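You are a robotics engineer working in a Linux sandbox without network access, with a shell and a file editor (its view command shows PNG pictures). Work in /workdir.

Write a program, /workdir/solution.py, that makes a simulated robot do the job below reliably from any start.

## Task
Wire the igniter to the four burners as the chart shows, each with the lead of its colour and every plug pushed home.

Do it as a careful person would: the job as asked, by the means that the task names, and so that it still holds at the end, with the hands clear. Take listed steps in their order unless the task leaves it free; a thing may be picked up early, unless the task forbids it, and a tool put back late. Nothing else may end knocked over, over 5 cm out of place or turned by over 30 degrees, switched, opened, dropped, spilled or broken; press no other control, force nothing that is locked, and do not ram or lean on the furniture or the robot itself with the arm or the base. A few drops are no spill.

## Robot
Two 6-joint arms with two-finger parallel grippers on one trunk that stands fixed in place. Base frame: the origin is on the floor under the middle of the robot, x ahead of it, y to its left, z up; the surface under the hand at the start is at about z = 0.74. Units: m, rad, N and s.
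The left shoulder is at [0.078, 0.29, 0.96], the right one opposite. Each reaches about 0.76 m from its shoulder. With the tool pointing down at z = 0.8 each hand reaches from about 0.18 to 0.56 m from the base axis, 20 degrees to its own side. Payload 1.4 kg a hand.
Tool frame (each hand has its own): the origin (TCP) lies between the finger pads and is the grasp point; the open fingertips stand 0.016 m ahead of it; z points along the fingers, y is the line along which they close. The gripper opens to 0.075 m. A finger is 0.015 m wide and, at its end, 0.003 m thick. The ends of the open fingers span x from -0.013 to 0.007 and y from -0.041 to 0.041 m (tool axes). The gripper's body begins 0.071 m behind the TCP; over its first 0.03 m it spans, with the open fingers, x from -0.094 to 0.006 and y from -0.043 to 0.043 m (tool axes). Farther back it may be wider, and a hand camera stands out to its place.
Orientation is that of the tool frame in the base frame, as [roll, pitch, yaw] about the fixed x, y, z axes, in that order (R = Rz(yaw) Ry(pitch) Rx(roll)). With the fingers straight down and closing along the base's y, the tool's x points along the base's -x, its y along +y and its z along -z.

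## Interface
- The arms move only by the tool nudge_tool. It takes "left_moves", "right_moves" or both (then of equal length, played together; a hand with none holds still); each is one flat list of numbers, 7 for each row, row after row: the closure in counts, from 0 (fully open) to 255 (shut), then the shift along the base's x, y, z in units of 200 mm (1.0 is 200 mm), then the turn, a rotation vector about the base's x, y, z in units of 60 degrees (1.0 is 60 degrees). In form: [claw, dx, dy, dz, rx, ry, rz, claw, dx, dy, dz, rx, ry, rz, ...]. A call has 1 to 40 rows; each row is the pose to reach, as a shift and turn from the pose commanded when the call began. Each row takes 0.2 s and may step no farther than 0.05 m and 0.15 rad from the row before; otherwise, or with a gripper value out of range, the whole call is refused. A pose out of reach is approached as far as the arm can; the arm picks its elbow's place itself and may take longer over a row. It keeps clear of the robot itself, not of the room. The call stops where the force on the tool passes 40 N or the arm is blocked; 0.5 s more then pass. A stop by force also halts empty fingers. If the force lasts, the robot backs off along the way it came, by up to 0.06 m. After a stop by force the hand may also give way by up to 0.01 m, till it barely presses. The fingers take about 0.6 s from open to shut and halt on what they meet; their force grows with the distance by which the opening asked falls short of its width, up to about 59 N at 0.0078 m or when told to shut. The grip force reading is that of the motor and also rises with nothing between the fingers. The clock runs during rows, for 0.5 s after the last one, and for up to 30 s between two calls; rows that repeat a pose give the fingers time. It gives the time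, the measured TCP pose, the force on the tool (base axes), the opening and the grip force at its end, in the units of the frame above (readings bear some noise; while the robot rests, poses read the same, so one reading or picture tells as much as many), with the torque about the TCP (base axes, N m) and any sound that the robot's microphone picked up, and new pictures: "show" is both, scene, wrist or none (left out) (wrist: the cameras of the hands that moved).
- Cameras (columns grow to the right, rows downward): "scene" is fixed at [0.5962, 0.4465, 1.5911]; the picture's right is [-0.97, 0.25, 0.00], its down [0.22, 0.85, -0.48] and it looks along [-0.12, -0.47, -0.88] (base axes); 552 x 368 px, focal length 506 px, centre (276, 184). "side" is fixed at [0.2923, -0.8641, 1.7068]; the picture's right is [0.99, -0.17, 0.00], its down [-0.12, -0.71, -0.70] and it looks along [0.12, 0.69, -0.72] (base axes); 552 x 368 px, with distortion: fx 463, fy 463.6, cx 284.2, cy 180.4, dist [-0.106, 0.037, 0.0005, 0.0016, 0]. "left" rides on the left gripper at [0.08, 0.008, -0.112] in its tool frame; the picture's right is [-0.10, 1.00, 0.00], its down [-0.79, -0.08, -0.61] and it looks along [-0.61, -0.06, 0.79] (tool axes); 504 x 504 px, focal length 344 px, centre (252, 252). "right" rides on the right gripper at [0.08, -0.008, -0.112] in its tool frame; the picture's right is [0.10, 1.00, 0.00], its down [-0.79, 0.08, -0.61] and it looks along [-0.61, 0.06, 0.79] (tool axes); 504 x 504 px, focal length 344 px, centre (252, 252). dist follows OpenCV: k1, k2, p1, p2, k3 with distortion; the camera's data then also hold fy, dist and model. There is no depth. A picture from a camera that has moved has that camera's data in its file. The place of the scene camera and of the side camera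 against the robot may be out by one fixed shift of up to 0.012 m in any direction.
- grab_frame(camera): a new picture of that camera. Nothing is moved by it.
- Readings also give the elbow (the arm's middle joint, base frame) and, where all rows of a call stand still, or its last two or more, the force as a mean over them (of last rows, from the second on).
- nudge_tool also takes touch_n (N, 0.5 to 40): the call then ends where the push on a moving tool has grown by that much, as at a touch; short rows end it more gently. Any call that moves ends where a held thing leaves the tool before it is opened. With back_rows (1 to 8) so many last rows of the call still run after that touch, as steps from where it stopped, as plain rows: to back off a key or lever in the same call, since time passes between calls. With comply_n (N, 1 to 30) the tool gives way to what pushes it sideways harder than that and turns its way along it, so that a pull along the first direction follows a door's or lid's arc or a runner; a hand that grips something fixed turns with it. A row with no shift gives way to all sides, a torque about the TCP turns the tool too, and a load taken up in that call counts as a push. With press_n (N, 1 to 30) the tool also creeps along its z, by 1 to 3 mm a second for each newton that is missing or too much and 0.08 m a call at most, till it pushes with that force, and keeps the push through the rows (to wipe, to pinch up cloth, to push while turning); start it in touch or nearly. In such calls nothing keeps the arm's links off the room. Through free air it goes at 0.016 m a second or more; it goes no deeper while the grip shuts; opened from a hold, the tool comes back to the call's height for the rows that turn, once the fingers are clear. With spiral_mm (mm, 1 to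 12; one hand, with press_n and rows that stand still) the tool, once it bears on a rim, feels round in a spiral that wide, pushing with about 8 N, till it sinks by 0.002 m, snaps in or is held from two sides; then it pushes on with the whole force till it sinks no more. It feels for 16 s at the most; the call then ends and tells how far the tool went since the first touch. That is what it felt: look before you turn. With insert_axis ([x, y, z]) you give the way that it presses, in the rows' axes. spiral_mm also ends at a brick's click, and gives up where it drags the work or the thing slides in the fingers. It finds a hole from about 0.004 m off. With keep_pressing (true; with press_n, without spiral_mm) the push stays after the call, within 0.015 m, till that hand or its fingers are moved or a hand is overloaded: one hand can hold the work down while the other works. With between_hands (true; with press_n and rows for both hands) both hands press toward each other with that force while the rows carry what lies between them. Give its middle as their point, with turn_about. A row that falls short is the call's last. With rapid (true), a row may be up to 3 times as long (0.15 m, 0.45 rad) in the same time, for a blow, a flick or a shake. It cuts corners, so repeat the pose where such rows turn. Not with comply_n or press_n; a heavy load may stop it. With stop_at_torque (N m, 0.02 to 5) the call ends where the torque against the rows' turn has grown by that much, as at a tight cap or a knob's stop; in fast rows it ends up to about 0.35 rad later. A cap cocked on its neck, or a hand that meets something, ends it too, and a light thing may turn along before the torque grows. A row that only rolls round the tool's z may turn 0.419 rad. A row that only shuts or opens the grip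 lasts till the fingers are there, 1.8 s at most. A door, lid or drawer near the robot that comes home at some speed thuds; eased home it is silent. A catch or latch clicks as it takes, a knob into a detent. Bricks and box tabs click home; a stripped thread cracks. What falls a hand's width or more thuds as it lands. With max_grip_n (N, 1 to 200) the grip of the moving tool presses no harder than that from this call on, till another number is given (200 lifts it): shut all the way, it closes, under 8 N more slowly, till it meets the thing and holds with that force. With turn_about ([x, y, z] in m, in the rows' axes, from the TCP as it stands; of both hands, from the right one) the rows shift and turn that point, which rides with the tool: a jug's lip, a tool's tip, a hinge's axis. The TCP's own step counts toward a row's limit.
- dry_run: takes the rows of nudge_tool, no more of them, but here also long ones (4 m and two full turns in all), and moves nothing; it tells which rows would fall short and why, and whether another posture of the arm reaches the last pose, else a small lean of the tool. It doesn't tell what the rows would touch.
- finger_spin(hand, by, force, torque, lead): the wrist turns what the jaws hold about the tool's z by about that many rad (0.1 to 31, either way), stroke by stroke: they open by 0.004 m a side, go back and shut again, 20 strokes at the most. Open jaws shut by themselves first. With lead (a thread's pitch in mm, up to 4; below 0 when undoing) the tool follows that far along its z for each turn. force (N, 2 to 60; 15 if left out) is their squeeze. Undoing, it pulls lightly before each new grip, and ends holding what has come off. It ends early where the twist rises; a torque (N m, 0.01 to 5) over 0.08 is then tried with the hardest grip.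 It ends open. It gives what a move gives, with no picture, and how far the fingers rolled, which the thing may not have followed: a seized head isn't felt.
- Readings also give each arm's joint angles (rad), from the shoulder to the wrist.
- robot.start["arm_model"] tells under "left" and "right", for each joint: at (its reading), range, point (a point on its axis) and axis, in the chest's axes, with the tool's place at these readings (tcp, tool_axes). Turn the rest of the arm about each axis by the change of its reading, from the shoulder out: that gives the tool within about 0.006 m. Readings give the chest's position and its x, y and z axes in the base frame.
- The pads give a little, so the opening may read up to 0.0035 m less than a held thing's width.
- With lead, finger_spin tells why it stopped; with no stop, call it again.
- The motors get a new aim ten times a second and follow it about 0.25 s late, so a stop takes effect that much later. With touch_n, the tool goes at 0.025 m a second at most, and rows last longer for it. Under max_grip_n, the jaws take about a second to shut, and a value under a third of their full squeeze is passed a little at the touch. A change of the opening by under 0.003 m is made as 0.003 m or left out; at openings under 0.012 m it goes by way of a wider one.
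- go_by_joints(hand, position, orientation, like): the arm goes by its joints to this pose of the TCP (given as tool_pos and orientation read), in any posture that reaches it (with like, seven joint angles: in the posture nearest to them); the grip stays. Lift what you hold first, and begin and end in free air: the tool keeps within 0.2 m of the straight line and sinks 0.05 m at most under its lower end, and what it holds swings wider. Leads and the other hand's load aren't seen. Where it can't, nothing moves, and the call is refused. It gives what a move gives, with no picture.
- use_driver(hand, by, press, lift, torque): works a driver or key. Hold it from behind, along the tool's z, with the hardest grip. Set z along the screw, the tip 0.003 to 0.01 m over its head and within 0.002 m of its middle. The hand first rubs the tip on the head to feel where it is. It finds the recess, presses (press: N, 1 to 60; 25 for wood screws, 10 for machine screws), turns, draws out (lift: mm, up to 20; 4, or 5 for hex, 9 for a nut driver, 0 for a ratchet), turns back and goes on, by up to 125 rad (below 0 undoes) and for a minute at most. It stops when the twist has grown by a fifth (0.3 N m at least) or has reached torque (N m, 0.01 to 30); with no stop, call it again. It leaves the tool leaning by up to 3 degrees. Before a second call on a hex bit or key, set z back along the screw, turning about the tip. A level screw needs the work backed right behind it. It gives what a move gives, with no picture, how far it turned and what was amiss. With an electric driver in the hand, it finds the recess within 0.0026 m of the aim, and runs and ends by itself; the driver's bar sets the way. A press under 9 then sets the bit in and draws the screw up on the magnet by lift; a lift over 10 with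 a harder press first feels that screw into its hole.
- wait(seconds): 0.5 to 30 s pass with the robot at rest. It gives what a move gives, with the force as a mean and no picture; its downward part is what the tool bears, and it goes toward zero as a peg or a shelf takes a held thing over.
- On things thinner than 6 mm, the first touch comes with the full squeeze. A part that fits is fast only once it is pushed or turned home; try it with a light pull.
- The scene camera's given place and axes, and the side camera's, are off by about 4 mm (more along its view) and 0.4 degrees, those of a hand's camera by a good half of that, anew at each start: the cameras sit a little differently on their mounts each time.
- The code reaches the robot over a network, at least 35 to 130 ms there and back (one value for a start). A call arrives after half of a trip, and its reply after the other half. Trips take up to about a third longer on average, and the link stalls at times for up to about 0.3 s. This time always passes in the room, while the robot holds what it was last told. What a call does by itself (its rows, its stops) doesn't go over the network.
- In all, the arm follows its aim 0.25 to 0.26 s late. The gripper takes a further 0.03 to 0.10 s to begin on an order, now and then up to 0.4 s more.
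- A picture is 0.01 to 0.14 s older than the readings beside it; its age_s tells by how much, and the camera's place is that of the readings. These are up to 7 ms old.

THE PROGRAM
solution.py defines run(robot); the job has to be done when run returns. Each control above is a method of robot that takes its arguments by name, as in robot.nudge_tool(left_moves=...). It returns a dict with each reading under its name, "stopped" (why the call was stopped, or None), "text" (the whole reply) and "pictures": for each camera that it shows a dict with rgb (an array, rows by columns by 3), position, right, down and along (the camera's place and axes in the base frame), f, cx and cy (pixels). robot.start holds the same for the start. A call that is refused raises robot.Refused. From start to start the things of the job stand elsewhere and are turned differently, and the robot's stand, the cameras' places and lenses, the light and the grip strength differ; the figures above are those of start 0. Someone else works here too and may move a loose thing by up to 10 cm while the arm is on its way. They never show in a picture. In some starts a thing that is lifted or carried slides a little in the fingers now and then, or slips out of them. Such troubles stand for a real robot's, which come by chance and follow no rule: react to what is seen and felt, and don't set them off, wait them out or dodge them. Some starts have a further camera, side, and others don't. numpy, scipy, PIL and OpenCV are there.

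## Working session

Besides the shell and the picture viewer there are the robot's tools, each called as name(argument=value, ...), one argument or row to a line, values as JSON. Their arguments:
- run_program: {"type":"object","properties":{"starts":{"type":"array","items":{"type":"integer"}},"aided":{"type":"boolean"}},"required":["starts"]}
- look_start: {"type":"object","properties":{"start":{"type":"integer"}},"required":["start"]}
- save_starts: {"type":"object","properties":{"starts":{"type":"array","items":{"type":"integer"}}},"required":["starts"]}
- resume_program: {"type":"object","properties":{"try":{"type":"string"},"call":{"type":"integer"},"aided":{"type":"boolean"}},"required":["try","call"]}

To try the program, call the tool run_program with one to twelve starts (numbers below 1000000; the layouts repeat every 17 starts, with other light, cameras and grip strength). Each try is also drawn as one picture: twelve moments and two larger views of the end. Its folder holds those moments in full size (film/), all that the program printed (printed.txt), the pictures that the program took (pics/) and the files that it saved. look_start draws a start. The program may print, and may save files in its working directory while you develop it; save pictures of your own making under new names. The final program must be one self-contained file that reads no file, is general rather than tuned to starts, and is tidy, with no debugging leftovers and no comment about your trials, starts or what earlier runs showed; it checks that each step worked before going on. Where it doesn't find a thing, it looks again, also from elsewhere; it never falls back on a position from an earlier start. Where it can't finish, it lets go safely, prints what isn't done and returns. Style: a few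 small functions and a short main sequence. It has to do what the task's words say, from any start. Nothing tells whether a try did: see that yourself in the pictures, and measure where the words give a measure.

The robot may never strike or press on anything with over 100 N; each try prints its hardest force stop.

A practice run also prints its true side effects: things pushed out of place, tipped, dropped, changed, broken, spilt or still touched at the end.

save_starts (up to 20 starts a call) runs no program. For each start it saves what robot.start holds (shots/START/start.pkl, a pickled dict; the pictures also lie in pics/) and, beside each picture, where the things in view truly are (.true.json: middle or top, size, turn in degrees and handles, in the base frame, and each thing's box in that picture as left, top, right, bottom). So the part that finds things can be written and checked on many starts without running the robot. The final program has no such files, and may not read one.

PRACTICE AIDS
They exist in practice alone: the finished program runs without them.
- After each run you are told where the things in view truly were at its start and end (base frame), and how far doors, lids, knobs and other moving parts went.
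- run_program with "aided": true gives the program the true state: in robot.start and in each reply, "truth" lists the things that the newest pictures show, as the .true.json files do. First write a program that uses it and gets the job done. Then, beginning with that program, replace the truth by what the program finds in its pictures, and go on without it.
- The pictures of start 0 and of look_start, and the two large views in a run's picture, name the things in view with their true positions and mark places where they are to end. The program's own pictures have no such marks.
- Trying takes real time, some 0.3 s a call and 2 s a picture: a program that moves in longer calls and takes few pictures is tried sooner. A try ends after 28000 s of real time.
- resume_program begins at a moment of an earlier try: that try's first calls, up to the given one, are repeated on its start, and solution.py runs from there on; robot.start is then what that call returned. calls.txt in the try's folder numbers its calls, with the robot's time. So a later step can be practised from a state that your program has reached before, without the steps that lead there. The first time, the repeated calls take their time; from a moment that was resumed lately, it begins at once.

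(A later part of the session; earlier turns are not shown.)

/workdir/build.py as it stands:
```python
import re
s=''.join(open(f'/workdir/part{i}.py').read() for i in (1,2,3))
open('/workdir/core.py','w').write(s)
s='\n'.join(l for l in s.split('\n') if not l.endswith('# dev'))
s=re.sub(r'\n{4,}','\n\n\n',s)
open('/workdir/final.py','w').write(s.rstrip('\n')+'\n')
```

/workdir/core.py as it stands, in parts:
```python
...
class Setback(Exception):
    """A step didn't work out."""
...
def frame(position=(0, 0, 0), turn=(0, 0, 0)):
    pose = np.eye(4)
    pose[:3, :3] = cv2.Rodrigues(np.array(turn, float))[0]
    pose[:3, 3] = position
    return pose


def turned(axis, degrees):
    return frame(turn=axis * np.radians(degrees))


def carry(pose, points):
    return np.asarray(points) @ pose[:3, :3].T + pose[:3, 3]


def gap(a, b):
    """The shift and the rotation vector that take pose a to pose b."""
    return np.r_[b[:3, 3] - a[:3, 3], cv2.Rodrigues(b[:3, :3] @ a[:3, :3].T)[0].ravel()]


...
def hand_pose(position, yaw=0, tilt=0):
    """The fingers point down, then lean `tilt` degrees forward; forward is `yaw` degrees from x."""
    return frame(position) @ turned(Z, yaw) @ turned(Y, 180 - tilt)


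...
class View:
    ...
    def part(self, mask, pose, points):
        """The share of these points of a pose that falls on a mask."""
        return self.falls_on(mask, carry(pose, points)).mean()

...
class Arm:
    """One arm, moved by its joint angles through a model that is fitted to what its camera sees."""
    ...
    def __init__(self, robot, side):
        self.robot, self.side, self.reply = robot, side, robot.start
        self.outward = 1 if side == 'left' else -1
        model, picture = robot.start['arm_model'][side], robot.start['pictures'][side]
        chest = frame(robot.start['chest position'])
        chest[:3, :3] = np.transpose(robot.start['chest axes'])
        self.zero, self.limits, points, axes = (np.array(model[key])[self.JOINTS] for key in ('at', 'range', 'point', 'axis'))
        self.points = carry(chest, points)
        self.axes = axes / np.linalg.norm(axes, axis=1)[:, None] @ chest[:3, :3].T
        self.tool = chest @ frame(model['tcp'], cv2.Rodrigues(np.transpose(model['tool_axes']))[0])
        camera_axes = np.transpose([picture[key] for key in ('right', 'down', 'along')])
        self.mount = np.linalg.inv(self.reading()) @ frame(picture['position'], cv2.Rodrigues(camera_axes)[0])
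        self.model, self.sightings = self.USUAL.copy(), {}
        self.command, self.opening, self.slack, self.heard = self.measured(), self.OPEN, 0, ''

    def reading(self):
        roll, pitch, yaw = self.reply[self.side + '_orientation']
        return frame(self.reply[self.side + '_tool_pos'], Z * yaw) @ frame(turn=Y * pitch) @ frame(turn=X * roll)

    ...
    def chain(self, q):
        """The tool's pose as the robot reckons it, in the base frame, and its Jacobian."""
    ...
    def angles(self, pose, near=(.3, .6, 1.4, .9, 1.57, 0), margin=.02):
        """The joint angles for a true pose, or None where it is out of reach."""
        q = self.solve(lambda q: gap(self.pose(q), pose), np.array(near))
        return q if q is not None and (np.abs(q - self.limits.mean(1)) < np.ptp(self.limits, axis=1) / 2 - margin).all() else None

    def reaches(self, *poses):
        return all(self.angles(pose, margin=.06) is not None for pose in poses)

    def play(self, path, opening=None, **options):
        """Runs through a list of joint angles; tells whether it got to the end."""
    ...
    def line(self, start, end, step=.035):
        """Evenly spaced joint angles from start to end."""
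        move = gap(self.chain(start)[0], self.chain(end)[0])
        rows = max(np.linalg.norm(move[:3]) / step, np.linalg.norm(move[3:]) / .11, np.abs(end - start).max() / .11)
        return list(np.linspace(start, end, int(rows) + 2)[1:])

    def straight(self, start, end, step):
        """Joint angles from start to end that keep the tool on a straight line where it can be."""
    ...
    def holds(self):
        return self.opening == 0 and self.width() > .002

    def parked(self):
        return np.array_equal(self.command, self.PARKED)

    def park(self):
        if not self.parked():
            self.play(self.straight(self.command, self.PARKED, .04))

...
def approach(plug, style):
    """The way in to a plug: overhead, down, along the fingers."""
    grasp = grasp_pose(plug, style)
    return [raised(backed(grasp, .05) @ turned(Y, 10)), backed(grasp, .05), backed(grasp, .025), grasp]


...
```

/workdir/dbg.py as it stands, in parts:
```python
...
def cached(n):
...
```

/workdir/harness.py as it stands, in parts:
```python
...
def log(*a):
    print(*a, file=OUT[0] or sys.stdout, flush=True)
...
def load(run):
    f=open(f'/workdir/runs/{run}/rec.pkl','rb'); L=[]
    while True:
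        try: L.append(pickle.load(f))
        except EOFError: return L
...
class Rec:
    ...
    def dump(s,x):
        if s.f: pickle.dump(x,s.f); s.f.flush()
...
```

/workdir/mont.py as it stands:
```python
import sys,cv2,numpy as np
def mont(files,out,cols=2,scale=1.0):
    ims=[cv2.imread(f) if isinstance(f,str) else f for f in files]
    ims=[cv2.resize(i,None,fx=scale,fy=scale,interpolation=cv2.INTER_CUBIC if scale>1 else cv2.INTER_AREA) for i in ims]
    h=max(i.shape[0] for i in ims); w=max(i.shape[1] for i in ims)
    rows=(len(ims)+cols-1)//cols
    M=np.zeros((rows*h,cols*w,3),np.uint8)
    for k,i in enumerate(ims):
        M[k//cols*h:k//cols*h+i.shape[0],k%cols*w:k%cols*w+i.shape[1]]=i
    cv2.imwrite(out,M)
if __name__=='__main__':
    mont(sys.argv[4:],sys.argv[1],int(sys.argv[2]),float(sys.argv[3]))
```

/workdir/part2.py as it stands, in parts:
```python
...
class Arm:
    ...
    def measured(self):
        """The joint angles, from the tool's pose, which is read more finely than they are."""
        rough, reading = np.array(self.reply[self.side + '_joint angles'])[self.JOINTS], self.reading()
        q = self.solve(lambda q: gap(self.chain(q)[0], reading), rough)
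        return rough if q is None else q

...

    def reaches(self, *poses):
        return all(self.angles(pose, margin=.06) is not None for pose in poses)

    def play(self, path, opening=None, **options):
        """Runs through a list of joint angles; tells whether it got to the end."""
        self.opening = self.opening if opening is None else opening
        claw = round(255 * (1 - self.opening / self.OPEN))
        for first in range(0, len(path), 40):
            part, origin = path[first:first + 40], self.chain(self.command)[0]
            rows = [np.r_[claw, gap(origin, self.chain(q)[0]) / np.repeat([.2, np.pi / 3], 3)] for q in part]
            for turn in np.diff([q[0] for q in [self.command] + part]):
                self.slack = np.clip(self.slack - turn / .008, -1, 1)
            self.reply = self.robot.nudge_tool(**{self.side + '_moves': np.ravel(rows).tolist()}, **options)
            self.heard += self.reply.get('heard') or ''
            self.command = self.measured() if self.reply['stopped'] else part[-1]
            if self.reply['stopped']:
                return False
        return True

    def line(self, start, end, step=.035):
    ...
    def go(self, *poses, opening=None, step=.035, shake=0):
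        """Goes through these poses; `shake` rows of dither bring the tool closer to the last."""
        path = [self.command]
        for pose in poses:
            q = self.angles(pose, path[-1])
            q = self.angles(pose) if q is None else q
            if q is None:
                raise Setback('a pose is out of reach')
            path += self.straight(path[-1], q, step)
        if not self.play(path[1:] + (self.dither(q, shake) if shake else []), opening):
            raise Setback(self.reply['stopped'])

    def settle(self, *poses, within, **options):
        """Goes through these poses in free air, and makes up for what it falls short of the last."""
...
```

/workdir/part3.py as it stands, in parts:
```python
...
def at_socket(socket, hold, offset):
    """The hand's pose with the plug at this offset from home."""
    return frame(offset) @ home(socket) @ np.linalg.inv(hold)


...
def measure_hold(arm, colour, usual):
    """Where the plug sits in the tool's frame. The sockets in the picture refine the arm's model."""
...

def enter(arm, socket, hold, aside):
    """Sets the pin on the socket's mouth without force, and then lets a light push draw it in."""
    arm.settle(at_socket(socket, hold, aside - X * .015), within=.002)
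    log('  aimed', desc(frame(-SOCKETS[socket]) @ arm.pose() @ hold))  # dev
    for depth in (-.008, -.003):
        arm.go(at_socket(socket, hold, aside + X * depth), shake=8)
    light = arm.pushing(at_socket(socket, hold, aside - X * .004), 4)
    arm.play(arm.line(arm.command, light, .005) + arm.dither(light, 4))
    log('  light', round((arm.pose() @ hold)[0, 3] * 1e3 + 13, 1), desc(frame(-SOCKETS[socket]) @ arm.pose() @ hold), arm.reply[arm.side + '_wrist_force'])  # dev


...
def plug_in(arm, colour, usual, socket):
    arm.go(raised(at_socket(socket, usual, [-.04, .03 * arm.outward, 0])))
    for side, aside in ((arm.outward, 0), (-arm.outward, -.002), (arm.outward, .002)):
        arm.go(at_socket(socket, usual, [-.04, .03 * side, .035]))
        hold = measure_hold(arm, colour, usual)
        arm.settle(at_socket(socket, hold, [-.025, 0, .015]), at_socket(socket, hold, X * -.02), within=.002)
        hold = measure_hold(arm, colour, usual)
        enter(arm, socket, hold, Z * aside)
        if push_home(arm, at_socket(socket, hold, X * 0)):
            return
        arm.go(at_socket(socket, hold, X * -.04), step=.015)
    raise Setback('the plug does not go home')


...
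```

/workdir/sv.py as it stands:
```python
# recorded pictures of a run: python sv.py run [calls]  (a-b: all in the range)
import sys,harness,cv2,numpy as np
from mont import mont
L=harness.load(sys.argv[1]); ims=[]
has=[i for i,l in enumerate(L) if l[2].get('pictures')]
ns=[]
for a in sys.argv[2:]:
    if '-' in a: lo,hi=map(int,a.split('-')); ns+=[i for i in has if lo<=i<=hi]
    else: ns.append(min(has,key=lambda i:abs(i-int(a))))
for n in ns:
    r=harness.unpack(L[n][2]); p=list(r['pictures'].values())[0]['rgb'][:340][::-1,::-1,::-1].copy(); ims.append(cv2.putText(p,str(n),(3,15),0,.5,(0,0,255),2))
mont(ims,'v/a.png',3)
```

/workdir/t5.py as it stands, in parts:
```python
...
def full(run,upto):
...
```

```bash
cd /workdir && export OMP_NUM_THREADS=1 && grep -v calibrate runs/030_start76/log.txt | cut -c1-200 | grep -B22 -A12 "heard: pop"; python sv.py 030_start76 225-262
```

```text
  [206] t=574.5 heard: snap
  push 20 0.9 snap
  push -6 0.8 snap
  push 14 0.4 snap
survey 217 y(-188,-264,-92) 0.81 y(-146,122,93) 0.68 
  options y+3:1.90 y-7:1.94 y+7:2.70 y-3:2.74 y+None:3.40 y-None:3.44 y+None:4.20
JOB right yellow (-146.4,121.7,-29.3|y93 p-3 r-2) (41, 0, 0) 3
  above (-150.3,129.6,-32.2|y91 p-3 r-3) 0.63 0.2
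COVERED
  PULL right (-146.0,61.7,-33.0|y72 p0 r0) (-167.3,-5.2,-33.0|y72 p0 r0) (10, 0, 0)
  seen (-150.0,65.6,-33.0|y74 p0 r0)
  down [-0.8  0.2  2.8 -0.9 -7.2 -1.2]
  width 0.0034
survey 236 y(-184,-280,-89) 0.80 y(-130,93,60) 0.52 
  options y+3:1.89 y-7:1.94 y+7:2.69 y-3:2.74 y+None:3.39 y-None:3.44 y+None:4.19
JOB right yellow (-129.7,93.2,-30.7|y60 p-0 r4) (41, 0, 0) 3
  above (-130.0,101.8,-31.3|y67 p1 r4) 0.79 0.02
  style (41, 0, 0) 3 427
  near (-130.3,102.0,-28.1|y66 p-3 r3) 0.78
  off [-2.1 -0.8 -0.1 -3.8 -3.7 -2. ]
  width 0.0122
  hold 246 (-1.4,0.5,0.9|y0 p1 r-1) 0.62 w 0.0122 [([421, -19, 822], -86.0, 92), ([297, -309, 746], 177.0, 90)]
  [247] t=687.5 heard: pop
  resync [-2.  -1.1 -0.3 -1.7  7.3 -1.5]
  resync [-1.3 -0.4 -2.2 -4.8  8.6  5.3]
  hold 250 (-0.6,0.5,1.0|y0 p2 r-0) 0.61 w 0.0122 [([442, -30, 776], -90.0, 90), ([297, -309, 746], -179.0, 90)]
  aimed (-28.6,0.7,0.6|y0 p0 r-0)
  light -2.8 (-15.8,-1.4,-0.2|y-0 p0 r-0) [-5.5, -1.4, 0.6]
  [255] t=709.2 heard: snap
  push 20 2.2 snap
  push -6 2.5 snap
  push 14 2.2 snap
survey 266 y(-182,-260,-89) 0.80 
  options y-7:-0.06 y-None:1.44
JOB right yellow (-181.9,-259.5,-29.2|y-89 p0 r1) (41, 0, 12) 7
```

View /workdir/v/a.png

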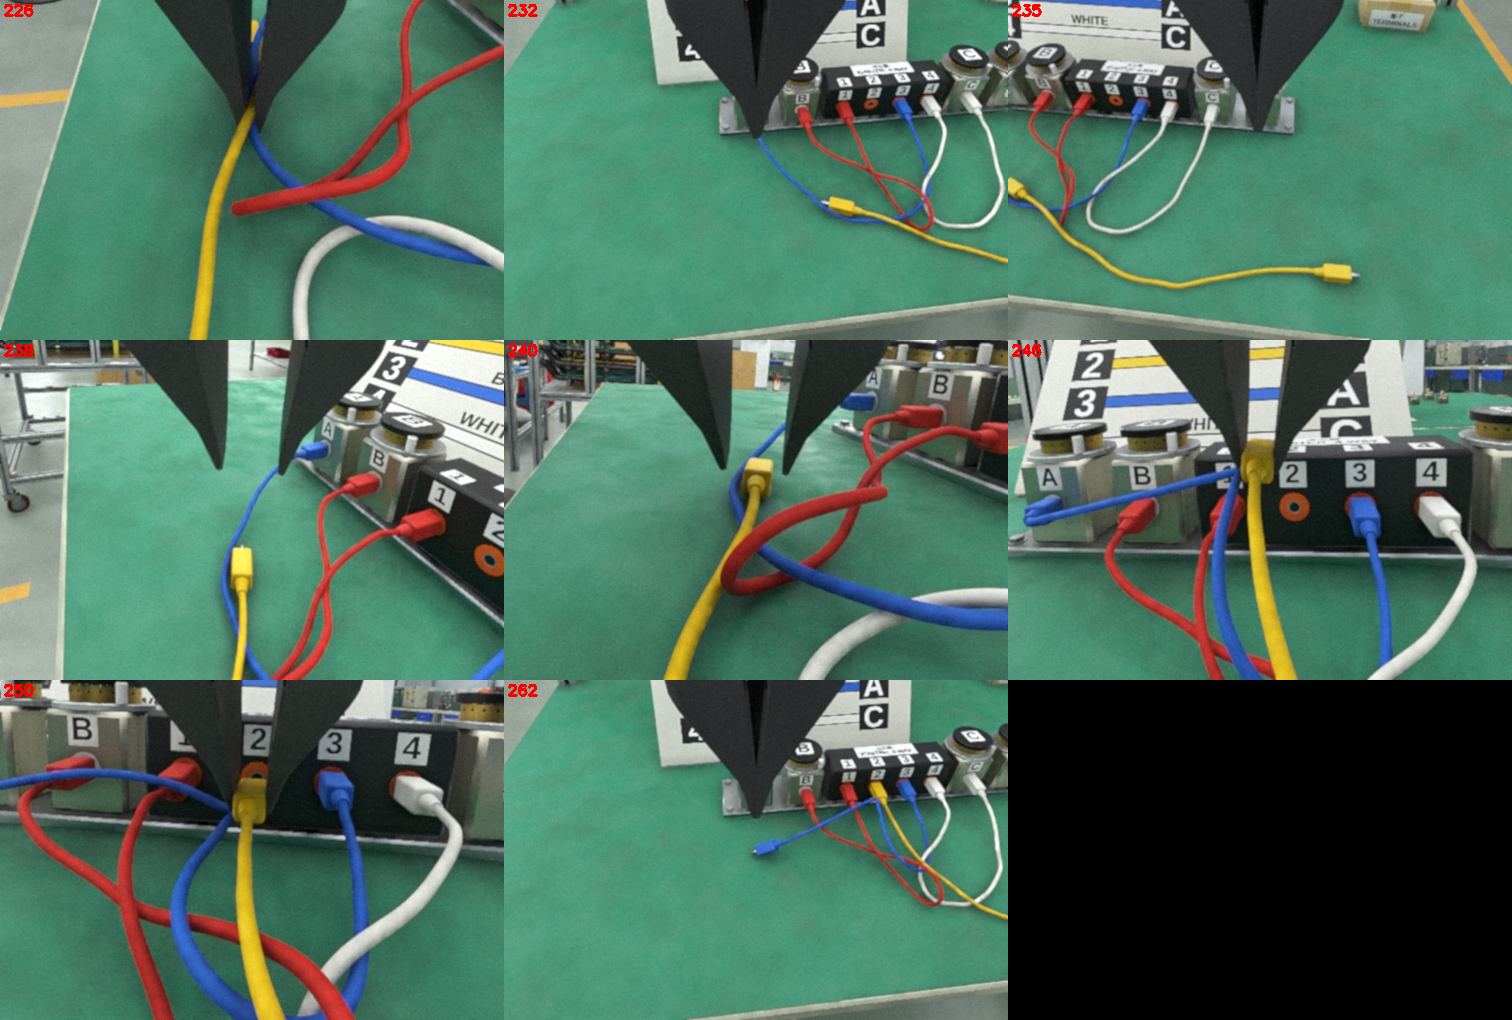

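```bash
cd /workdir && cat > solution.py <<'E'
import sys; sys.path.insert(0,'/workdir')
import builtins, pickle
builtins.log=lambda *a:None
from core import *
def run(robot):
    arms=[Arm(robot,'left'),Arm(robot,'right')]; out=[]
    for a in arms: a.park(); a.model[:4]=0; a.model[10:13]=0
    rng=np.random.default_rng(0)
    for a in arms:
        a.play(a.straight(a.command,a.angles(hand_pose([.33,.1*a.outward,.9],0,20)),.04))
        n=0
        while n<(260 if a.side=='right' else 120):
            x,y,h=rng.uniform(.25,.40),rng.uniform(-.36,.36),rng.uniform(-125,125)
            st=(41,rng.choice([0,0,18,-18]),0) if rng.random()<.75 else (rng.choice([10,25]),0,0)
            way=approach(frame([x,y,.7465])@turned(Z,h),st)
            if not a.reaches(*way): continue
            path=[a.command]
            for p in way[::3]: path+=a.line(path[-1],a.angles(p),.1)
            if len(path)>40: continue
            o=a.chain(a.command)[0]
            rows=[np.r_[170,gap(o,a.chain(q)[0])/np.repeat([.2,np.pi/3],3)] for q in path[1:]]
            r=robot.dry_run(**{a.side+'_moves':np.ravel(rows).tolist()}); n+=1
            out.append((a.side,x,y,h,st,path,r['text'],way))
        a.park()
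    pickle.dump(out,open('dry.pkl','wb')); print(r.keys()); print(len(out),sum('body' in o[6] for o in out))
    pickle.dump(robot.start['arm_model'],open('am.pkl','wb'))
E
```

```text
(no output)
```

run_program(
  starts=[72],
  aided=true,
)

```text
start 72: the program ran to its end; ended at 108 s after 386 calls; force stops 0; side effects: none; picture: runs/031_start72/film.png
truly, at the start (base frame, m): red ignition lead middle [0.408, -0.114, 0.744]; red lead plug middle [0.446, 0.076, 0.746], turned -7.0 degrees; red lead plug middle [0.41, -0.309, 0.746], turned -175.0 degrees; yellow ignition lead middle [0.324, 0.02, 0.743]; yellow lead plug middle [0.362, 0.214, 0.746], turned -8.0 degrees; yellow lead plug middle [0.304, -0.175, 0.746], turned 178.0 degrees; blue ignition lead middle [0.341, -0.129, 0.743]; blue lead plug middle [0.377, 0.063, 0.746], turned -11.0 degrees; blue lead plug middle [0.341, -0.325, 0.746], turned -179.0 degrees; white ignition lead middle [0.404, -0.037, 0.743]; white lead plug middle [0.402, 0.156, 0.746], turned -1.0 degrees; white lead plug middle [0.448, -0.226, 0.746], turned -170.0 degrees
truly, at the end (base frame, m): red ignition lead middle [0.408, -0.114, 0.744]; red lead plug middle [0.446, 0.076, 0.746], turned -7.0 degrees; red lead plug middle [0.41, -0.309, 0.746], turned -175.0 degrees; yellow ignition lead middle [0.324, 0.02, 0.743]; yellow lead plug middle [0.362, 0.214, 0.746], turned -8.0 degrees; yellow lead plug middle [0.304, -0.175, 0.746], turned 178.0 degrees; blue ignition lead middle [0.341, -0.129, 0.743]; blue lead plug middle [0.377, 0.063, 0.746], turned -11.0 degrees; blue lead plug middle [0.341, -0.325, 0.746], turned -179.0 degrees; white ignition lead middle [0.404, -0.037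, 0.743]; white lead plug middle [0.402, 0.156, 0.746], turned -1.0 degrees; white lead plug middle [0.448, -0.226, 0.746], turned -170.0 degrees
dict_keys(['stopped', 'text', 'every row is in reach', 'truth', 'pictures'])
380 105
```

```bash
cd /workdir && export OMP_NUM_THREADS=1 && cat > t29.py <<'E'
from dbg import *
from core import *
import collections,re
import matplotlib; matplotlib.use('Agg'); import matplotlib.pyplot as plt
D=pickle.load(open('runs/031_start72/dry.pkl','rb'))
print(collections.Counter(re.sub(r'[\d.]+','#',o[6])[:90] for o in D).most_common(8))
print([o[6] for o in D if 'body' in o[6]][:3])
arms=cached(4); A={a.side:a for a in arms}
fig,ax=plt.subplots(2,2,figsize=(14,12))
for side,x,y,h,st,path,t,way in D:
    a=A[side]; bad='body' in t; P=a.chain(path[-1])[0]; s=a.outward
    for k,pt in enumerate(([.098,0,-.11],[0,0,-.19])):
        p=carry(P,pt); ax[0,k].plot(p[1]*s,p[0],'rx' if bad else 'g.')
    ax[1,0].plot(y*s,h*s,'rx' if bad else 'g.'); ax[1,1].plot(path[-1][0],path[-1][2],'rx' if bad else 'g.')
plt.savefig('v/a.png',dpi=70)
print(a.points,a.axes,a.zero,a.tool)
E
python t29.py
```

```text
Traceback (most recent call last):
  File "/workdir/t29.py", line 4, in <module>
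    import matplotlib; matplotlib.use('Agg'); import matplotlib.pyplot as plt
    ^^^^^^^^^^^^^^^^^
ModuleNotFoundError: No module named 'matplotlib'
```

```bash
cd /workdir && export OMP_NUM_THREADS=1 && cat > t29.py <<'E'
from dbg import *
from core import *
import collections,re
D=pickle.load(open('runs/031_start72/dry.pkl','rb'))
print(collections.Counter(re.sub(r'[\d.]+','#',o[6])[:120] for o in D).most_common(8))
print([o[6] for o in D if 'body' in o[6]][:2])
arms=cached(4); A={a.side:a for a in arms}
im=np.full((1000,1500,3),255,np.uint8)
def dot(ox,oy,u,v,bad): cv2.circle(im,(int(ox+u),int(oy+v)),3,(0,0,255) if bad else (0,150,0),-1)
for side,x,y,h,st,path,t,way in D:
    a=A[side]; bad='body' in t; P=a.chain(path[-1])[0]; s=a.outward
    for k,pt in enumerate(([.098,0,-.11],[0,0,-.19])):
        p=carry(P,pt); dot(375+750*k,500,-p[1]*s*900,-p[0]*1100,bad)
    dot(375,750,-y*s*900,-h*s*1.8,bad); dot(1125,750,path[-1][0]*200,-(path[-1][2]-2)*200,bad)
for k in (0,1):
    for g in np.arange(-.4,.41,.1): cv2.line(im,(int(375+750*k+g*900),0),(int(375+750*k+g*900),500),(0,0,0) if abs(g)<.01 else (200,200,200))
for g in np.arange(0,.41,.1): cv2.line(im,(0,int(500-g*1100)),(1500,int(500-g*1100)),(200,200,200))
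cv2.imwrite('v/a.png',im)
print(a.points,a.axes,a.zero,a.tool)
E
python t29.py
```

```text
[('every row is in reach', 275), ("right hand would fall short: row #, #, #, # (row #: the arm would meet the robot's body; short by # m and # rad; no clea", 13), ("right hand would fall short: row #, #, #, #, # (row #: the arm would meet the robot's body; short by # m and # rad; no c", 13), ("right hand would fall short: row #, #, #, #, #, #, # (row #: the arm would meet the robot's body; short by # m and # rad", 9), ("left hand would fall short: row #, #, # (row #: the arm would meet the robot's body; short by # m and # rad; no clear po", 8), ("right hand would fall short: row #, #, # (row #: the arm would meet the robot's body; short by # m and # rad; no clear p", 8), ("left hand would fall short: row #, #, #, #, #, #, # (row #: the arm would meet the robot's body; short by # m and # rad;", 5), ("left hand would fall short: row #, # (row #: the arm would meet the robot's body; short by # m and # rad; no clear postu", 4)]
["left hand would fall short: row 7, 8, 9, 10, 11, 12, 13 (row 7: the arm would meet the robot's body; short by 0.007 m and 0.017 rad; no clear posture reaches the last pose from here)", "left hand would fall short: row 7, 8, 9, 10, 11, 12, 13 (row 7: the arm would meet the robot's body; short by 0.012 m and 0.087 rad; no clear posture reaches the last pose from here; it does with the tool turned by [-0.122, 0.175, -0.157] rad about the base axes)"]
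[[ 0.06   -0.2999  0.919 ]
 [ 0.078  -0.2911  0.9599]
 [ 0.1109 -0.2751  1.2213]
 [ 0.3341 -0.1663  1.266 ]
 [ 0.3697 -0.149   1.1921]
 [ 0.3342 -0.1661  1.1567]] [[ 0.      0.      1.    ]
 [-0.4381  0.8989  0.    ]
 [-0.4381  0.8989  0.    ]
 [-0.4381  0.8989  0.    ]
 [-0.8989 -0.4381 -0.0009]
 [-0.0013  0.0047 -1.    ]] [0.4531 0.1393 1.4935 1.5078 1.5661 0.454 ] [[-1.      0.0005 -0.0013  0.29  ]
 [ 0.0005  1.      0.0047 -0.1655]
 [ 0.0013  0.0047 -1.      1.0258]
 [ 0.      0.      0.      1.    ]]
```

View /workdir/v/a.png

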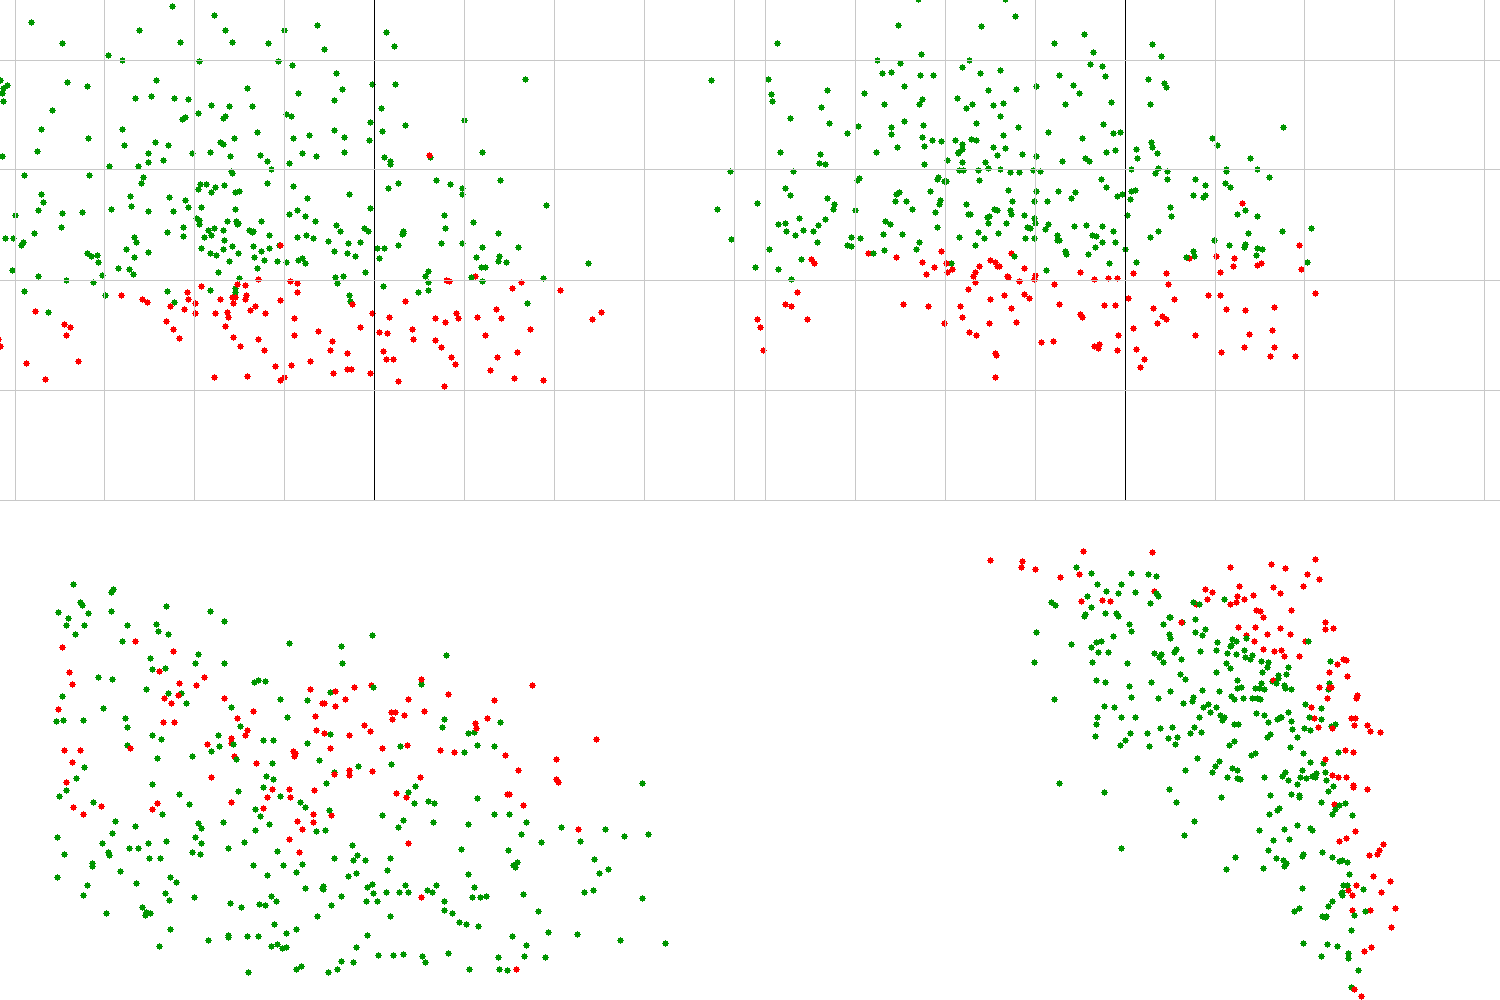

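```bash
cd /workdir && export OMP_NUM_THREADS=1 && cat > t30.py <<'E'
from dbg import *
from core import *
import re
D=pickle.load(open('runs/031_start72/dry.pkl','rb'))
arms=cached(4); A={a.side:a for a in arms}
P=[];B=[];Q=[]
for side,x,y,h,st,path,t,way in D:
    m=re.search(r'short: row (\d+)',t); first=int(m.group(1)) if m else 99
    for i,q in enumerate(path[1:],1):
        if i<=first: P.append(A[side].chain(q)[0]); B.append(i==first); Q.append((side,q))
P=np.array(P);B=np.array(B); print(len(P),B.sum())
def xs(pt): return P[:,0,:3]@np.array(pt)+P[:,0,3]
res=[]
for cx in np.arange(0,.13,.01):
  for cz in np.arange(-.26,-.06,.01):
    v=xs([cx,0,cz]); th=np.percentile(v[B],92); res.append(((v[~B]<th).sum(),round(cx,2),round(cz,2),round(th,3)))
print(sorted(res)[:6])
best=[]
for cx,cz,wx,wz in product((.06,.08,.1),(-.11,-.13,-.15),(0,.03),(-.17,-.2,-.23,-.26)):
    for d in np.arange(-.05,.05,.005):
        v=np.minimum(xs([cx,0,cz]),xs([wx,0,wz])+d); th=np.percentile(v[B],95); best.append(((v[~B]<th).sum(),cx,cz,wx,wz,round(d,3),round(th,3)))
print(sorted(best)[:6])
for pt in ([.04,0,-.16],[.05,0,-.15],[.06,0,-.15]):
  v=xs(pt); print(pt,np.sort(v[B])[-12:].round(3),np.sort(v[~B])[:12].round(3))
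  print([(th,(v[B]>th).sum(),(v[~B]<th).sum()) for th in (.2,.205,.21,.215,.22,.23)])
E
python t30.py
```

```text
5246 105
[(np.int64(207), np.float64(0.03), np.float64(-0.16), np.float64(0.204)), (np.int64(209), np.float64(0.03), np.float64(-0.15), np.float64(0.208)), (np.int64(212), np.float64(0.04), np.float64(-0.16), np.float64(0.197)), (np.int64(212), np.float64(0.04), np.float64(-0.15), np.float64(0.201)), (np.int64(213), np.float64(0.03), np.float64(-0.17), np.float64(0.201)), (np.int64(215), np.float64(0.02), np.float64(-0.17), np.float64(0.209))]
[(np.int64(239), 0.06, -0.15, 0.03, -0.17, np.float64(-0.05), np.float64(0.153)), (np.int64(239), 0.06, -0.15, 0.03, -0.17, np.float64(-0.045), np.float64(0.158)), (np.int64(239), 0.06, -0.15, 0.03, -0.17, np.float64(-0.04), np.float64(0.163)), (np.int64(239), 0.06, -0.15, 0.03, -0.17, np.float64(-0.035), np.float64(0.168)), (np.int64(239), 0.06, -0.15, 0.03, -0.17, np.float64(-0.03), np.float64(0.173)), (np.int64(239), 0.06, -0.15, 0.03, -0.17, np.float64(-0.025), np.float64(0.178))]
[0.04, 0, -0.16] [0.196 0.196 0.197 0.198 0.199 0.2   0.2   0.201 0.204 0.207 0.208 0.281] [0.116 0.127 0.132 0.135 0.135 0.137 0.137 0.138 0.139 0.14  0.14  0.141]
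[(0.2, np.int64(5), np.int64(234)), (0.205, np.int64(3), np.int64(311)), (0.21, np.int64(1), np.int64(403)), (0.215, np.int64(1), np.int64(520)), (0.22, np.int64(1), np.int64(657)), (0.23, np.int64(1), np.int64(999))]
[0.05, 0, -0.15] [0.193 0.193 0.194 0.194 0.195 0.196 0.197 0.197 0.197 0.203 0.203 0.286] [0.114 0.125 0.129 0.129 0.131 0.133 0.133 0.134 0.135 0.136 0.138 0.138]
[(0.2, np.int64(3), np.int64(295)), (0.205, np.int64(1), np.int64(379)), (0.21, np.int64(1), np.int64(487)), (0.215, np.int64(1), np.int64(617)), (0.22, np.int64(1), np.int64(782)), (0.23, np.int64(1), np.int64(1231))]
[0.06, 0, -0.15] [0.185 0.185 0.188 0.189 0.189 0.189 0.189 0.193 0.193 0.195 0.197 0.291] [0.106 0.117 0.12  0.121 0.123 0.124 0.124 0.125 0.126 0.128 0.129 0.13 ]
[(0.2, np.int64(1), np.int64(430)), (0.205, np.int64(1), np.int64(550)), (0.21, np.int64(1), np.int64(707)), (0.215, np.int64(1), np.int64(889)), (0.22, np.int64(1), np.int64(1130)), (0.23, np.int64(1), np.int64(1840))]
```

```bash
cd /workdir && export OMP_NUM_THREADS=1 && cat >> t30.py <<'E'
W=np.array([carry(p,[.04,0,-.16]) for p in P]); W[:,1]=abs(W[:,1])
im=np.full((700,1400,3),255,np.uint8)
for w,b in sorted(zip(W.tolist(),B),key=lambda e:e[1]):
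    c=(0,0,255) if b else (0,150,0)
    cv2.circle(im,(int(w[0]*2000)-100,int(700-(w[2]-.75)*2000)),3 if b else 2,c,-1); cv2.circle(im,(700+int(w[0]*2000)-100,int(700-w[1]*1200)),3 if b else 2,c,-1)
for g in (.15,.2,.25):
    for o in (0,700): cv2.line(im,(o+int(g*2000)-100,0),(o+int(g*2000)-100,700),(150,150,150))
for g in (.8,.85,.9,.95,1.): cv2.line(im,(0,int(700-(g-.75)*2000)),(700,int(700-(g-.75)*2000)),(150,150,150))
for g in (.1,.2,.3,.4,.5): cv2.line(im,(700,int(700-g*1200)),(1400,int(700-g*1200)),(150,150,150))
cv2.imwrite('v/a.png',im)
# poses really used
import glob
for f in sorted(glob.glob('runs/030_*')):
    L=harness.load(f[5:]); v=[]
    for n,(name,k,r) in enumerate(L):
        for a in arms:
            if a.side+'_moves' in k: a.reply=r; v.append((*carry(a.reading(),[.04,0,-.16]).round(3),n))
    print(f,[tuple(map(float,x)) for x in sorted(v)[:3]])
E
python t30.py | tail -12
```

```text
5246 105
[(np.int64(207), np.float64(0.03), np.float64(-0.16), np.float64(0.204)), (np.int64(209), np.float64(0.03), np.float64(-0.15), np.float64(0.208)), (np.int64(212), np.float64(0.04), np.float64(-0.16), np.float64(0.197)), (np.int64(212), np.float64(0.04), np.float64(-0.15), np.float64(0.201)), (np.int64(213), np.float64(0.03), np.float64(-0.17), np.float64(0.201)), (np.int64(215), np.float64(0.02), np.float64(-0.17), np.float64(0.209))]
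[(np.int64(239), 0.06, -0.15, 0.03, -0.17, np.float64(-0.05), np.float64(0.153)), (np.int64(239), 0.06, -0.15, 0.03, -0.17, np.float64(-0.045), np.float64(0.158)), (np.int64(239), 0.06, -0.15, 0.03, -0.17, np.float64(-0.04), np.float64(0.163)), (np.int64(239), 0.06, -0.15, 0.03, -0.17, np.float64(-0.035), np.float64(0.168)), (np.int64(239), 0.06, -0.15, 0.03, -0.17, np.float64(-0.03), np.float64(0.173)), (np.int64(239), 0.06, -0.15, 0.03, -0.17, np.float64(-0.025), np.float64(0.178))]
[0.04, 0, -0.16] [0.196 0.196 0.197 0.198 0.199 0.2   0.2   0.201 0.204 0.207 0.208 0.281] [0.116 0.127 0.132 0.135 0.135 0.137 0.137 0.138 0.139 0.14  0.14  0.141]
[(0.2, np.int64(5), np.int64(234)), (0.205, np.int64(3), np.int64(311)), (0.21, np.int64(1), np.int64(403)), (0.215, np.int64(1), np.int64(520)), (0.22, np.int64(1), np.int64(657)), (0.23, np.int64(1), np.int64(999))]
[0.05, 0, -0.15] [0.193 0.193 0.194 0.194 0.195 0.196 0.197 0.197 0.197 0.203 0.203 0.286] [0.114 0.125 0.129 0.129 0.131 0.133 0.133 0.134 0.135 0.136 0.138 0.138]
[(0.2, np.int64(3), np.int64(295)), (0.205, np.int64(1), np.int64(379)), (0.21, np.int64(1), np.int64(487)), (0.215, np.int64(1), np.int64(617)), (0.22, np.int64(1), np.int64(782)), (0.23, np.int64(1), np.int64(1231))]
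[0.06, 0, -0.15] [0.185 0.185 0.188 0.189 0.189 0.189 0.189 0.193 0.193 0.195 0.197 0.291] [0.106 0.117 0.12  0.121 0.123 0.124 0.124 0.125 0.126 0.128 0.129 0.13 ]
[(0.2, np.int64(1), np.int64(430)), (0.205, np.int64(1), np.int64(550)), (0.21, np.int64(1), np.int64(707)), (0.215, np.int64(1), np.int64(889)), (0.22, np.int64(1), np.int64(1130)), (0.23, np.int64(1), np.int64(1840))]Traceback (most recent call last):
  File "/workdir/t30.py", line 39, in <module>
    L=harness.load(f[5:]); v=[]
      ^^^^^^^
NameError: name 'harness' is not defined
```

View /workdir/v/a.png

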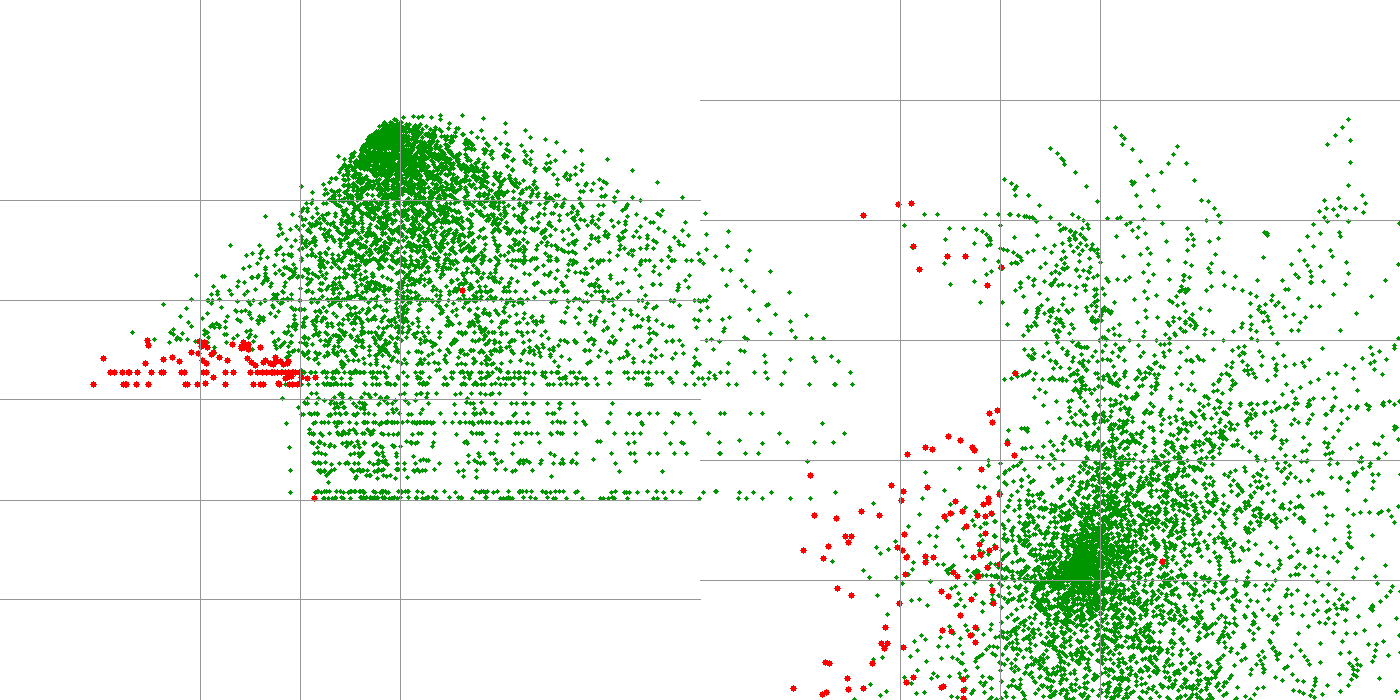

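```bash
cd /workdir && export OMP_NUM_THREADS=1 && sed -i 's/^import glob/import glob,harness/' t30.py && python t30.py | tail -12 && python - <<'E'
s=open('part2.py').read()
s=s.replace("""    def reaches(self, *poses):
        return all(self.angles(pose, margin=.06) is not None for pose in poses)
""","""    def meets_body(self, q):
        x, _, z = carry(self.chain(q)[0], [.04, 0, -.16])
        return x < .208 and z < .935

    def reaches(self, *poses):
        return all(q is not None and not self.meets_body(q) for q in (self.angles(pose, margin=.06) for pose in poses))
""")
s=s.replace("""            self.command = self.measured() if self.reply['stopped'] else part[-1]
            if self.reply['stopped']:
                return False
        return True
""","""            self.command = part[-1]
            if self.reply['stopped'] or 'out of reach' in self.reply['text'] and np.abs(self.measured() - part[-1]).max() > .04:
                self.command = self.measured()
                return False
        return True
""")
s=s.replace("raise Setback(self.reply['stopped'])","raise Setback(self.reply['stopped'] or 'the arm fell short')")
open('part2.py','w').write(s)
s=open('part3.py').read()
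s=s.replace("""def enter(arm""","""def leaning(hold):
    \"\"\"The hold to aim by: where upright fingers would meet the socket's housing, the plug goes in nose up.\"\"\"
    lack = np.clip(35 - np.degrees(np.arcsin(hold[2, 0])), 0, 6)
    log('  lack', round(lack, 1))  # dev
    return hold @ frame(X * .02) @ turned(Y, lack) @ frame(X * -.02)


def enter(arm""")
s=s.replace("""        hold = measure_hold(arm, colour, usual)
        arm.settle(at_socket(socket, hold, [-.025""","""        hold = leaning(measure_hold(arm, colour, usual))
        arm.settle(at_socket(socket, hold, [-.025""")
s=s.replace("""        hold = measure_hold(arm, colour, usual)
        enter(""","""        hold = leaning(measure_hold(arm, colour, usual))
        enter(""")
open('part3.py','w').write(s)
E
python build.py; cat hand.py; cat runs/030_start82/calls.txt | sed -n 134,142p | cut -c1-100
```

```text
runs/030_start72 [(0.122, 0.23, 1.164, 276.0), (0.123, 0.23, 1.164, 277.0), (0.132, -0.053, 1.056, 274.0)]
runs/030_start74 [(0.132, -0.123, 0.983, 237.0), (0.132, -0.123, 0.983, 238.0), (0.183, 0.15, 1.165, 62.0)]
runs/030_start75 [(0.184, 0.099, 1.164, 86.0), (0.184, 0.099, 1.164, 87.0), (0.186, 0.096, 1.163, 233.0)]
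runs/030_start76 [(0.119, -0.328, 1.164, 333.0), (0.119, -0.328, 1.164, 334.0), (0.127, 0.231, 1.165, 330.0)]
runs/030_start78 [(0.215, -0.373, 1.162, 39.0), (0.215, -0.372, 1.164, 169.0), (0.215, 0.373, 1.165, 36.0)]
runs/030_start80 [(0.214, 0.373, 1.162, 64.0), (0.215, -0.375, 1.162, 67.0), (0.215, 0.372, 1.162, 266.0)]
runs/030_start81 [(0.214, -0.372, 1.162, 153.0), (0.214, -0.371, 1.162, 182.0), (0.214, -0.371, 1.162, 194.0)]
runs/030_start82 [(0.13, -0.378, 1.164, 279.0), (0.13, -0.377, 1.164, 280.0), (0.148, 0.183, 1.171, 276.0)]
runs/030_start83 [(0.212, -0.049, 0.977, 188.0), (0.215, -0.373, 1.163, 63.0), (0.215, 0.374, 1.163, 178.0)]
runs/030_start84 [(0.215, -0.375, 1.163, 39.0), (0.215, -0.373, 1.163, 152.0), (0.215, 0.374, 1.161, 36.0)]
runs/030_start86 [(0.215, -0.373, 1.164, 30.0), (0.215, 0.373, 1.163, 94.0), (0.216, -0.373, 1.163, 261.0)]
runs/030_start87 [(0.17, -0.181, 1.164, 151.0), (0.17, -0.181, 1.164, 152.0), (0.192, 0.377, 1.169, 148.0)]
"""Development only: goes on with the present core from a moment of a run of an older one."""
import sys,importlib.util,builtins,numpy as np,inspect,harness,core,dbg
def run(robot,batch,name,call,then=None):
    spec=importlib.util.spec_from_file_location('oldcore',f'/workdir/old/core_{batch}.py'); old=importlib.util.module_from_spec(spec); spec.loader.exec_module(old)
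    state={}; survey=old.survey; old.print=lambda *a:None
    def sv(arms,shift):
        if REC.n>=call:
            state.update(inspect.stack(0)[1].frame.f_locals); raise harness.End()
        return survey(arms,shift)
    old.survey=sv; show=builtins.show; builtins.show=lambda *a:None
    def main(R):
        out=harness.OUT[0]; harness.OUT[0]=open('/dev/null','w')
        try: old.run(R)
        except harness.End: pass
        harness.OUT[0]=out; builtins.show=show
        arms=state['arms']; log('handover',R.n,state['plugged'])
        for a in arms:
            a.__class__=core.Arm; a.heard=''
            for v in a.sightings: v.__class__=core.View
        if then: return then(arms,state)
        pl=state['plugged']; src=inspect.getsource(core.wire_up).replace('plugged, failures, stalled = {},','plugged, failures, stalled = %r,'%{s:state['wiring'][s] for s in pl})
        exec(src,core.__dict__); log('RESULT',core.wire_up(arms,state['wiring']))
    harness.run(robot,main,resume=(name,call))
134 372.4 s nudge_tool
135 373.7 s nudge_tool
136 374.5 s nudge_tool
137 379.3 s nudge_tool
138 381.9 s nudge_tool
139 382.8 s nudge_tool
140 386.9 s nudge_tool
141 389.6 s nudge_tool
142 392.2 s nudge_tool
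```

```bash
cd /workdir && cat > solution.py <<'E'
import sys; sys.path.insert(0, '/workdir')
import harness, core, dbg, builtins
def run(robot):
    name,call=('030_start87',105) if robot.start['t']<330 else ('030_start82',136)
    lg=core.let_go
    def stop(arm):
        lg(arm)
        if REC.n>call and not arm.holds() and all(a.parked() for a in A): log('DONE'); raise SystemExit
    A=[]; init=core.Arm.__init__
    def ini(s,*a): init(s,*a); A.append(s)
    core.Arm.__init__=ini; core.let_go=stop
    try: harness.run(robot, core.run, resume=(name,call))
    except SystemExit: pass
E
sed -n 105p runs/030_start87/calls.txt
```

```text
105 277.1 s nudge_tool
```

resume_program(
  try="030_start87",
  call=105,
  aided=true,
)

```text
start 87: the program ran to its end; ended at 343 s after 13 calls; force stops 1, the hardest at 40 N; side effects: none; picture: runs/032_start87/film.png
truly, at the start (base frame, m): red ignition lead middle [0.502, 0.01, 0.743]; red lead plug middle [0.492, 0.207, 0.746], turned 6.0 degrees; red lead plug middle [0.527, -0.185, 0.746], turned -171.0 degrees; yellow ignition lead middle [0.358, 0.187, 0.743]; yellow lead plug middle [0.368, 0.384, 0.746], turned -1.0 degrees; yellow lead plug middle [0.364, -0.01, 0.746], turned 179.0 degrees; blue ignition lead middle [0.406, 0.129, 0.743]; blue lead plug middle [0.411, 0.325, 0.746], turned 1.0 degrees; blue lead plug middle [0.417, -0.068, 0.746], turned -179.0 degrees; white ignition lead middle [0.468, 0.168, 0.743]; white lead plug middle [0.468, 0.365, 0.746], turned 3.0 degrees; white lead plug middle [0.485, -0.028, 0.746], turned -177.0 degrees
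truly, at the end (base frame, m): red ignition lead middle [0.412, 0.187, 0.758]; red lead plug middle [0.516, 0.218, 0.776], turned -90.0 degrees; red lead plug middle [0.516, 0.16, 0.775], turned -90.0 degrees; yellow ignition lead middle [0.356, 0.187, 0.743]; yellow lead plug middle [0.368, 0.384, 0.746], turned -1.0 degrees; yellow lead plug middle [0.364, -0.009, 0.746], turned -178.0 degrees; blue ignition lead middle [0.403, 0.134, 0.743]; blue lead plug middle [0.412, 0.33, 0.746], turned 0.0 degrees; blue lead plug middle [0.417, -0.062, 0.746], turned -178.0 degrees; white ignition lead middle [0.468, 0.168, 0.743]; white lead plug middle [0.468, 0.365, 0.746], turned 3.0 degrees; white lead plug middle [0.485, -0.028, 0.746], turned -177.0 degrees
Trying again: stopped in row 5 (left hand): the force on the tool passed its limit at 40 N (the readings are from after the stop); the commanded pose is now the measured one
```

resume_program(
  try="030_start82",
  call=136,
  aided=true,
)

```text
start 82: the program ran to its end; ended at 447 s after 14 calls; force stops 0; side effects: none; picture: runs/033_start82/film.png
truly, at the start (base frame, m): red ignition lead middle [0.351, -0.018, 0.743]; red lead plug middle [0.346, 0.177, 0.746], turned 3.0 degrees; red lead plug middle [0.379, -0.212, 0.746], turned -179.0 degrees; yellow ignition lead middle [0.287, -0.105, 0.743]; yellow lead plug middle [0.318, 0.09, 0.746], turned -7.0 degrees; yellow lead plug middle [0.272, -0.301, 0.746], turned 173.0 degrees; blue ignition lead middle [0.382, 0.042, 0.744]; blue lead plug middle [0.437, 0.232, 0.746], turned -11.0 degrees; blue lead plug middle [0.294, -0.131, 0.747], turned 137.0 degrees; white ignition lead middle [0.426, -0.14, 0.743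]; white lead plug middle [0.418, 0.057, 0.746], turned 5.0 degrees; white lead plug middle [0.449, -0.335, 0.746], turned -176.0 degrees
truly, at the end (base frame, m): red ignition lead middle [0.374, -0.048, 0.758]; red lead plug middle [0.466, 0.018, 0.775], turned -89.0 degrees; red lead plug middle [0.467, -0.04, 0.776], turned -90.0 degrees; yellow ignition lead middle [0.283, -0.105, 0.743]; yellow lead plug middle [0.312, 0.09, 0.746], turned -9.0 degrees; yellow lead plug middle [0.272, -0.301, 0.746], turned 173.0 degrees; blue ignition lead middle [0.354, 0.053, 0.744]; blue lead plug middle [0.433, 0.231, 0.746], turned -29.0 degrees; blue lead plug middle [0.301, -0.134, 0.748], turned 158.0 degrees; white ignition lead middle [0.37, -0.164, 0.758]; white lead plug middle [0.467, -0.16, 0.776], turned -90.0 degrees; white lead plug middle [0.467, -0.218, 0.776], turned -90.0 degrees
```

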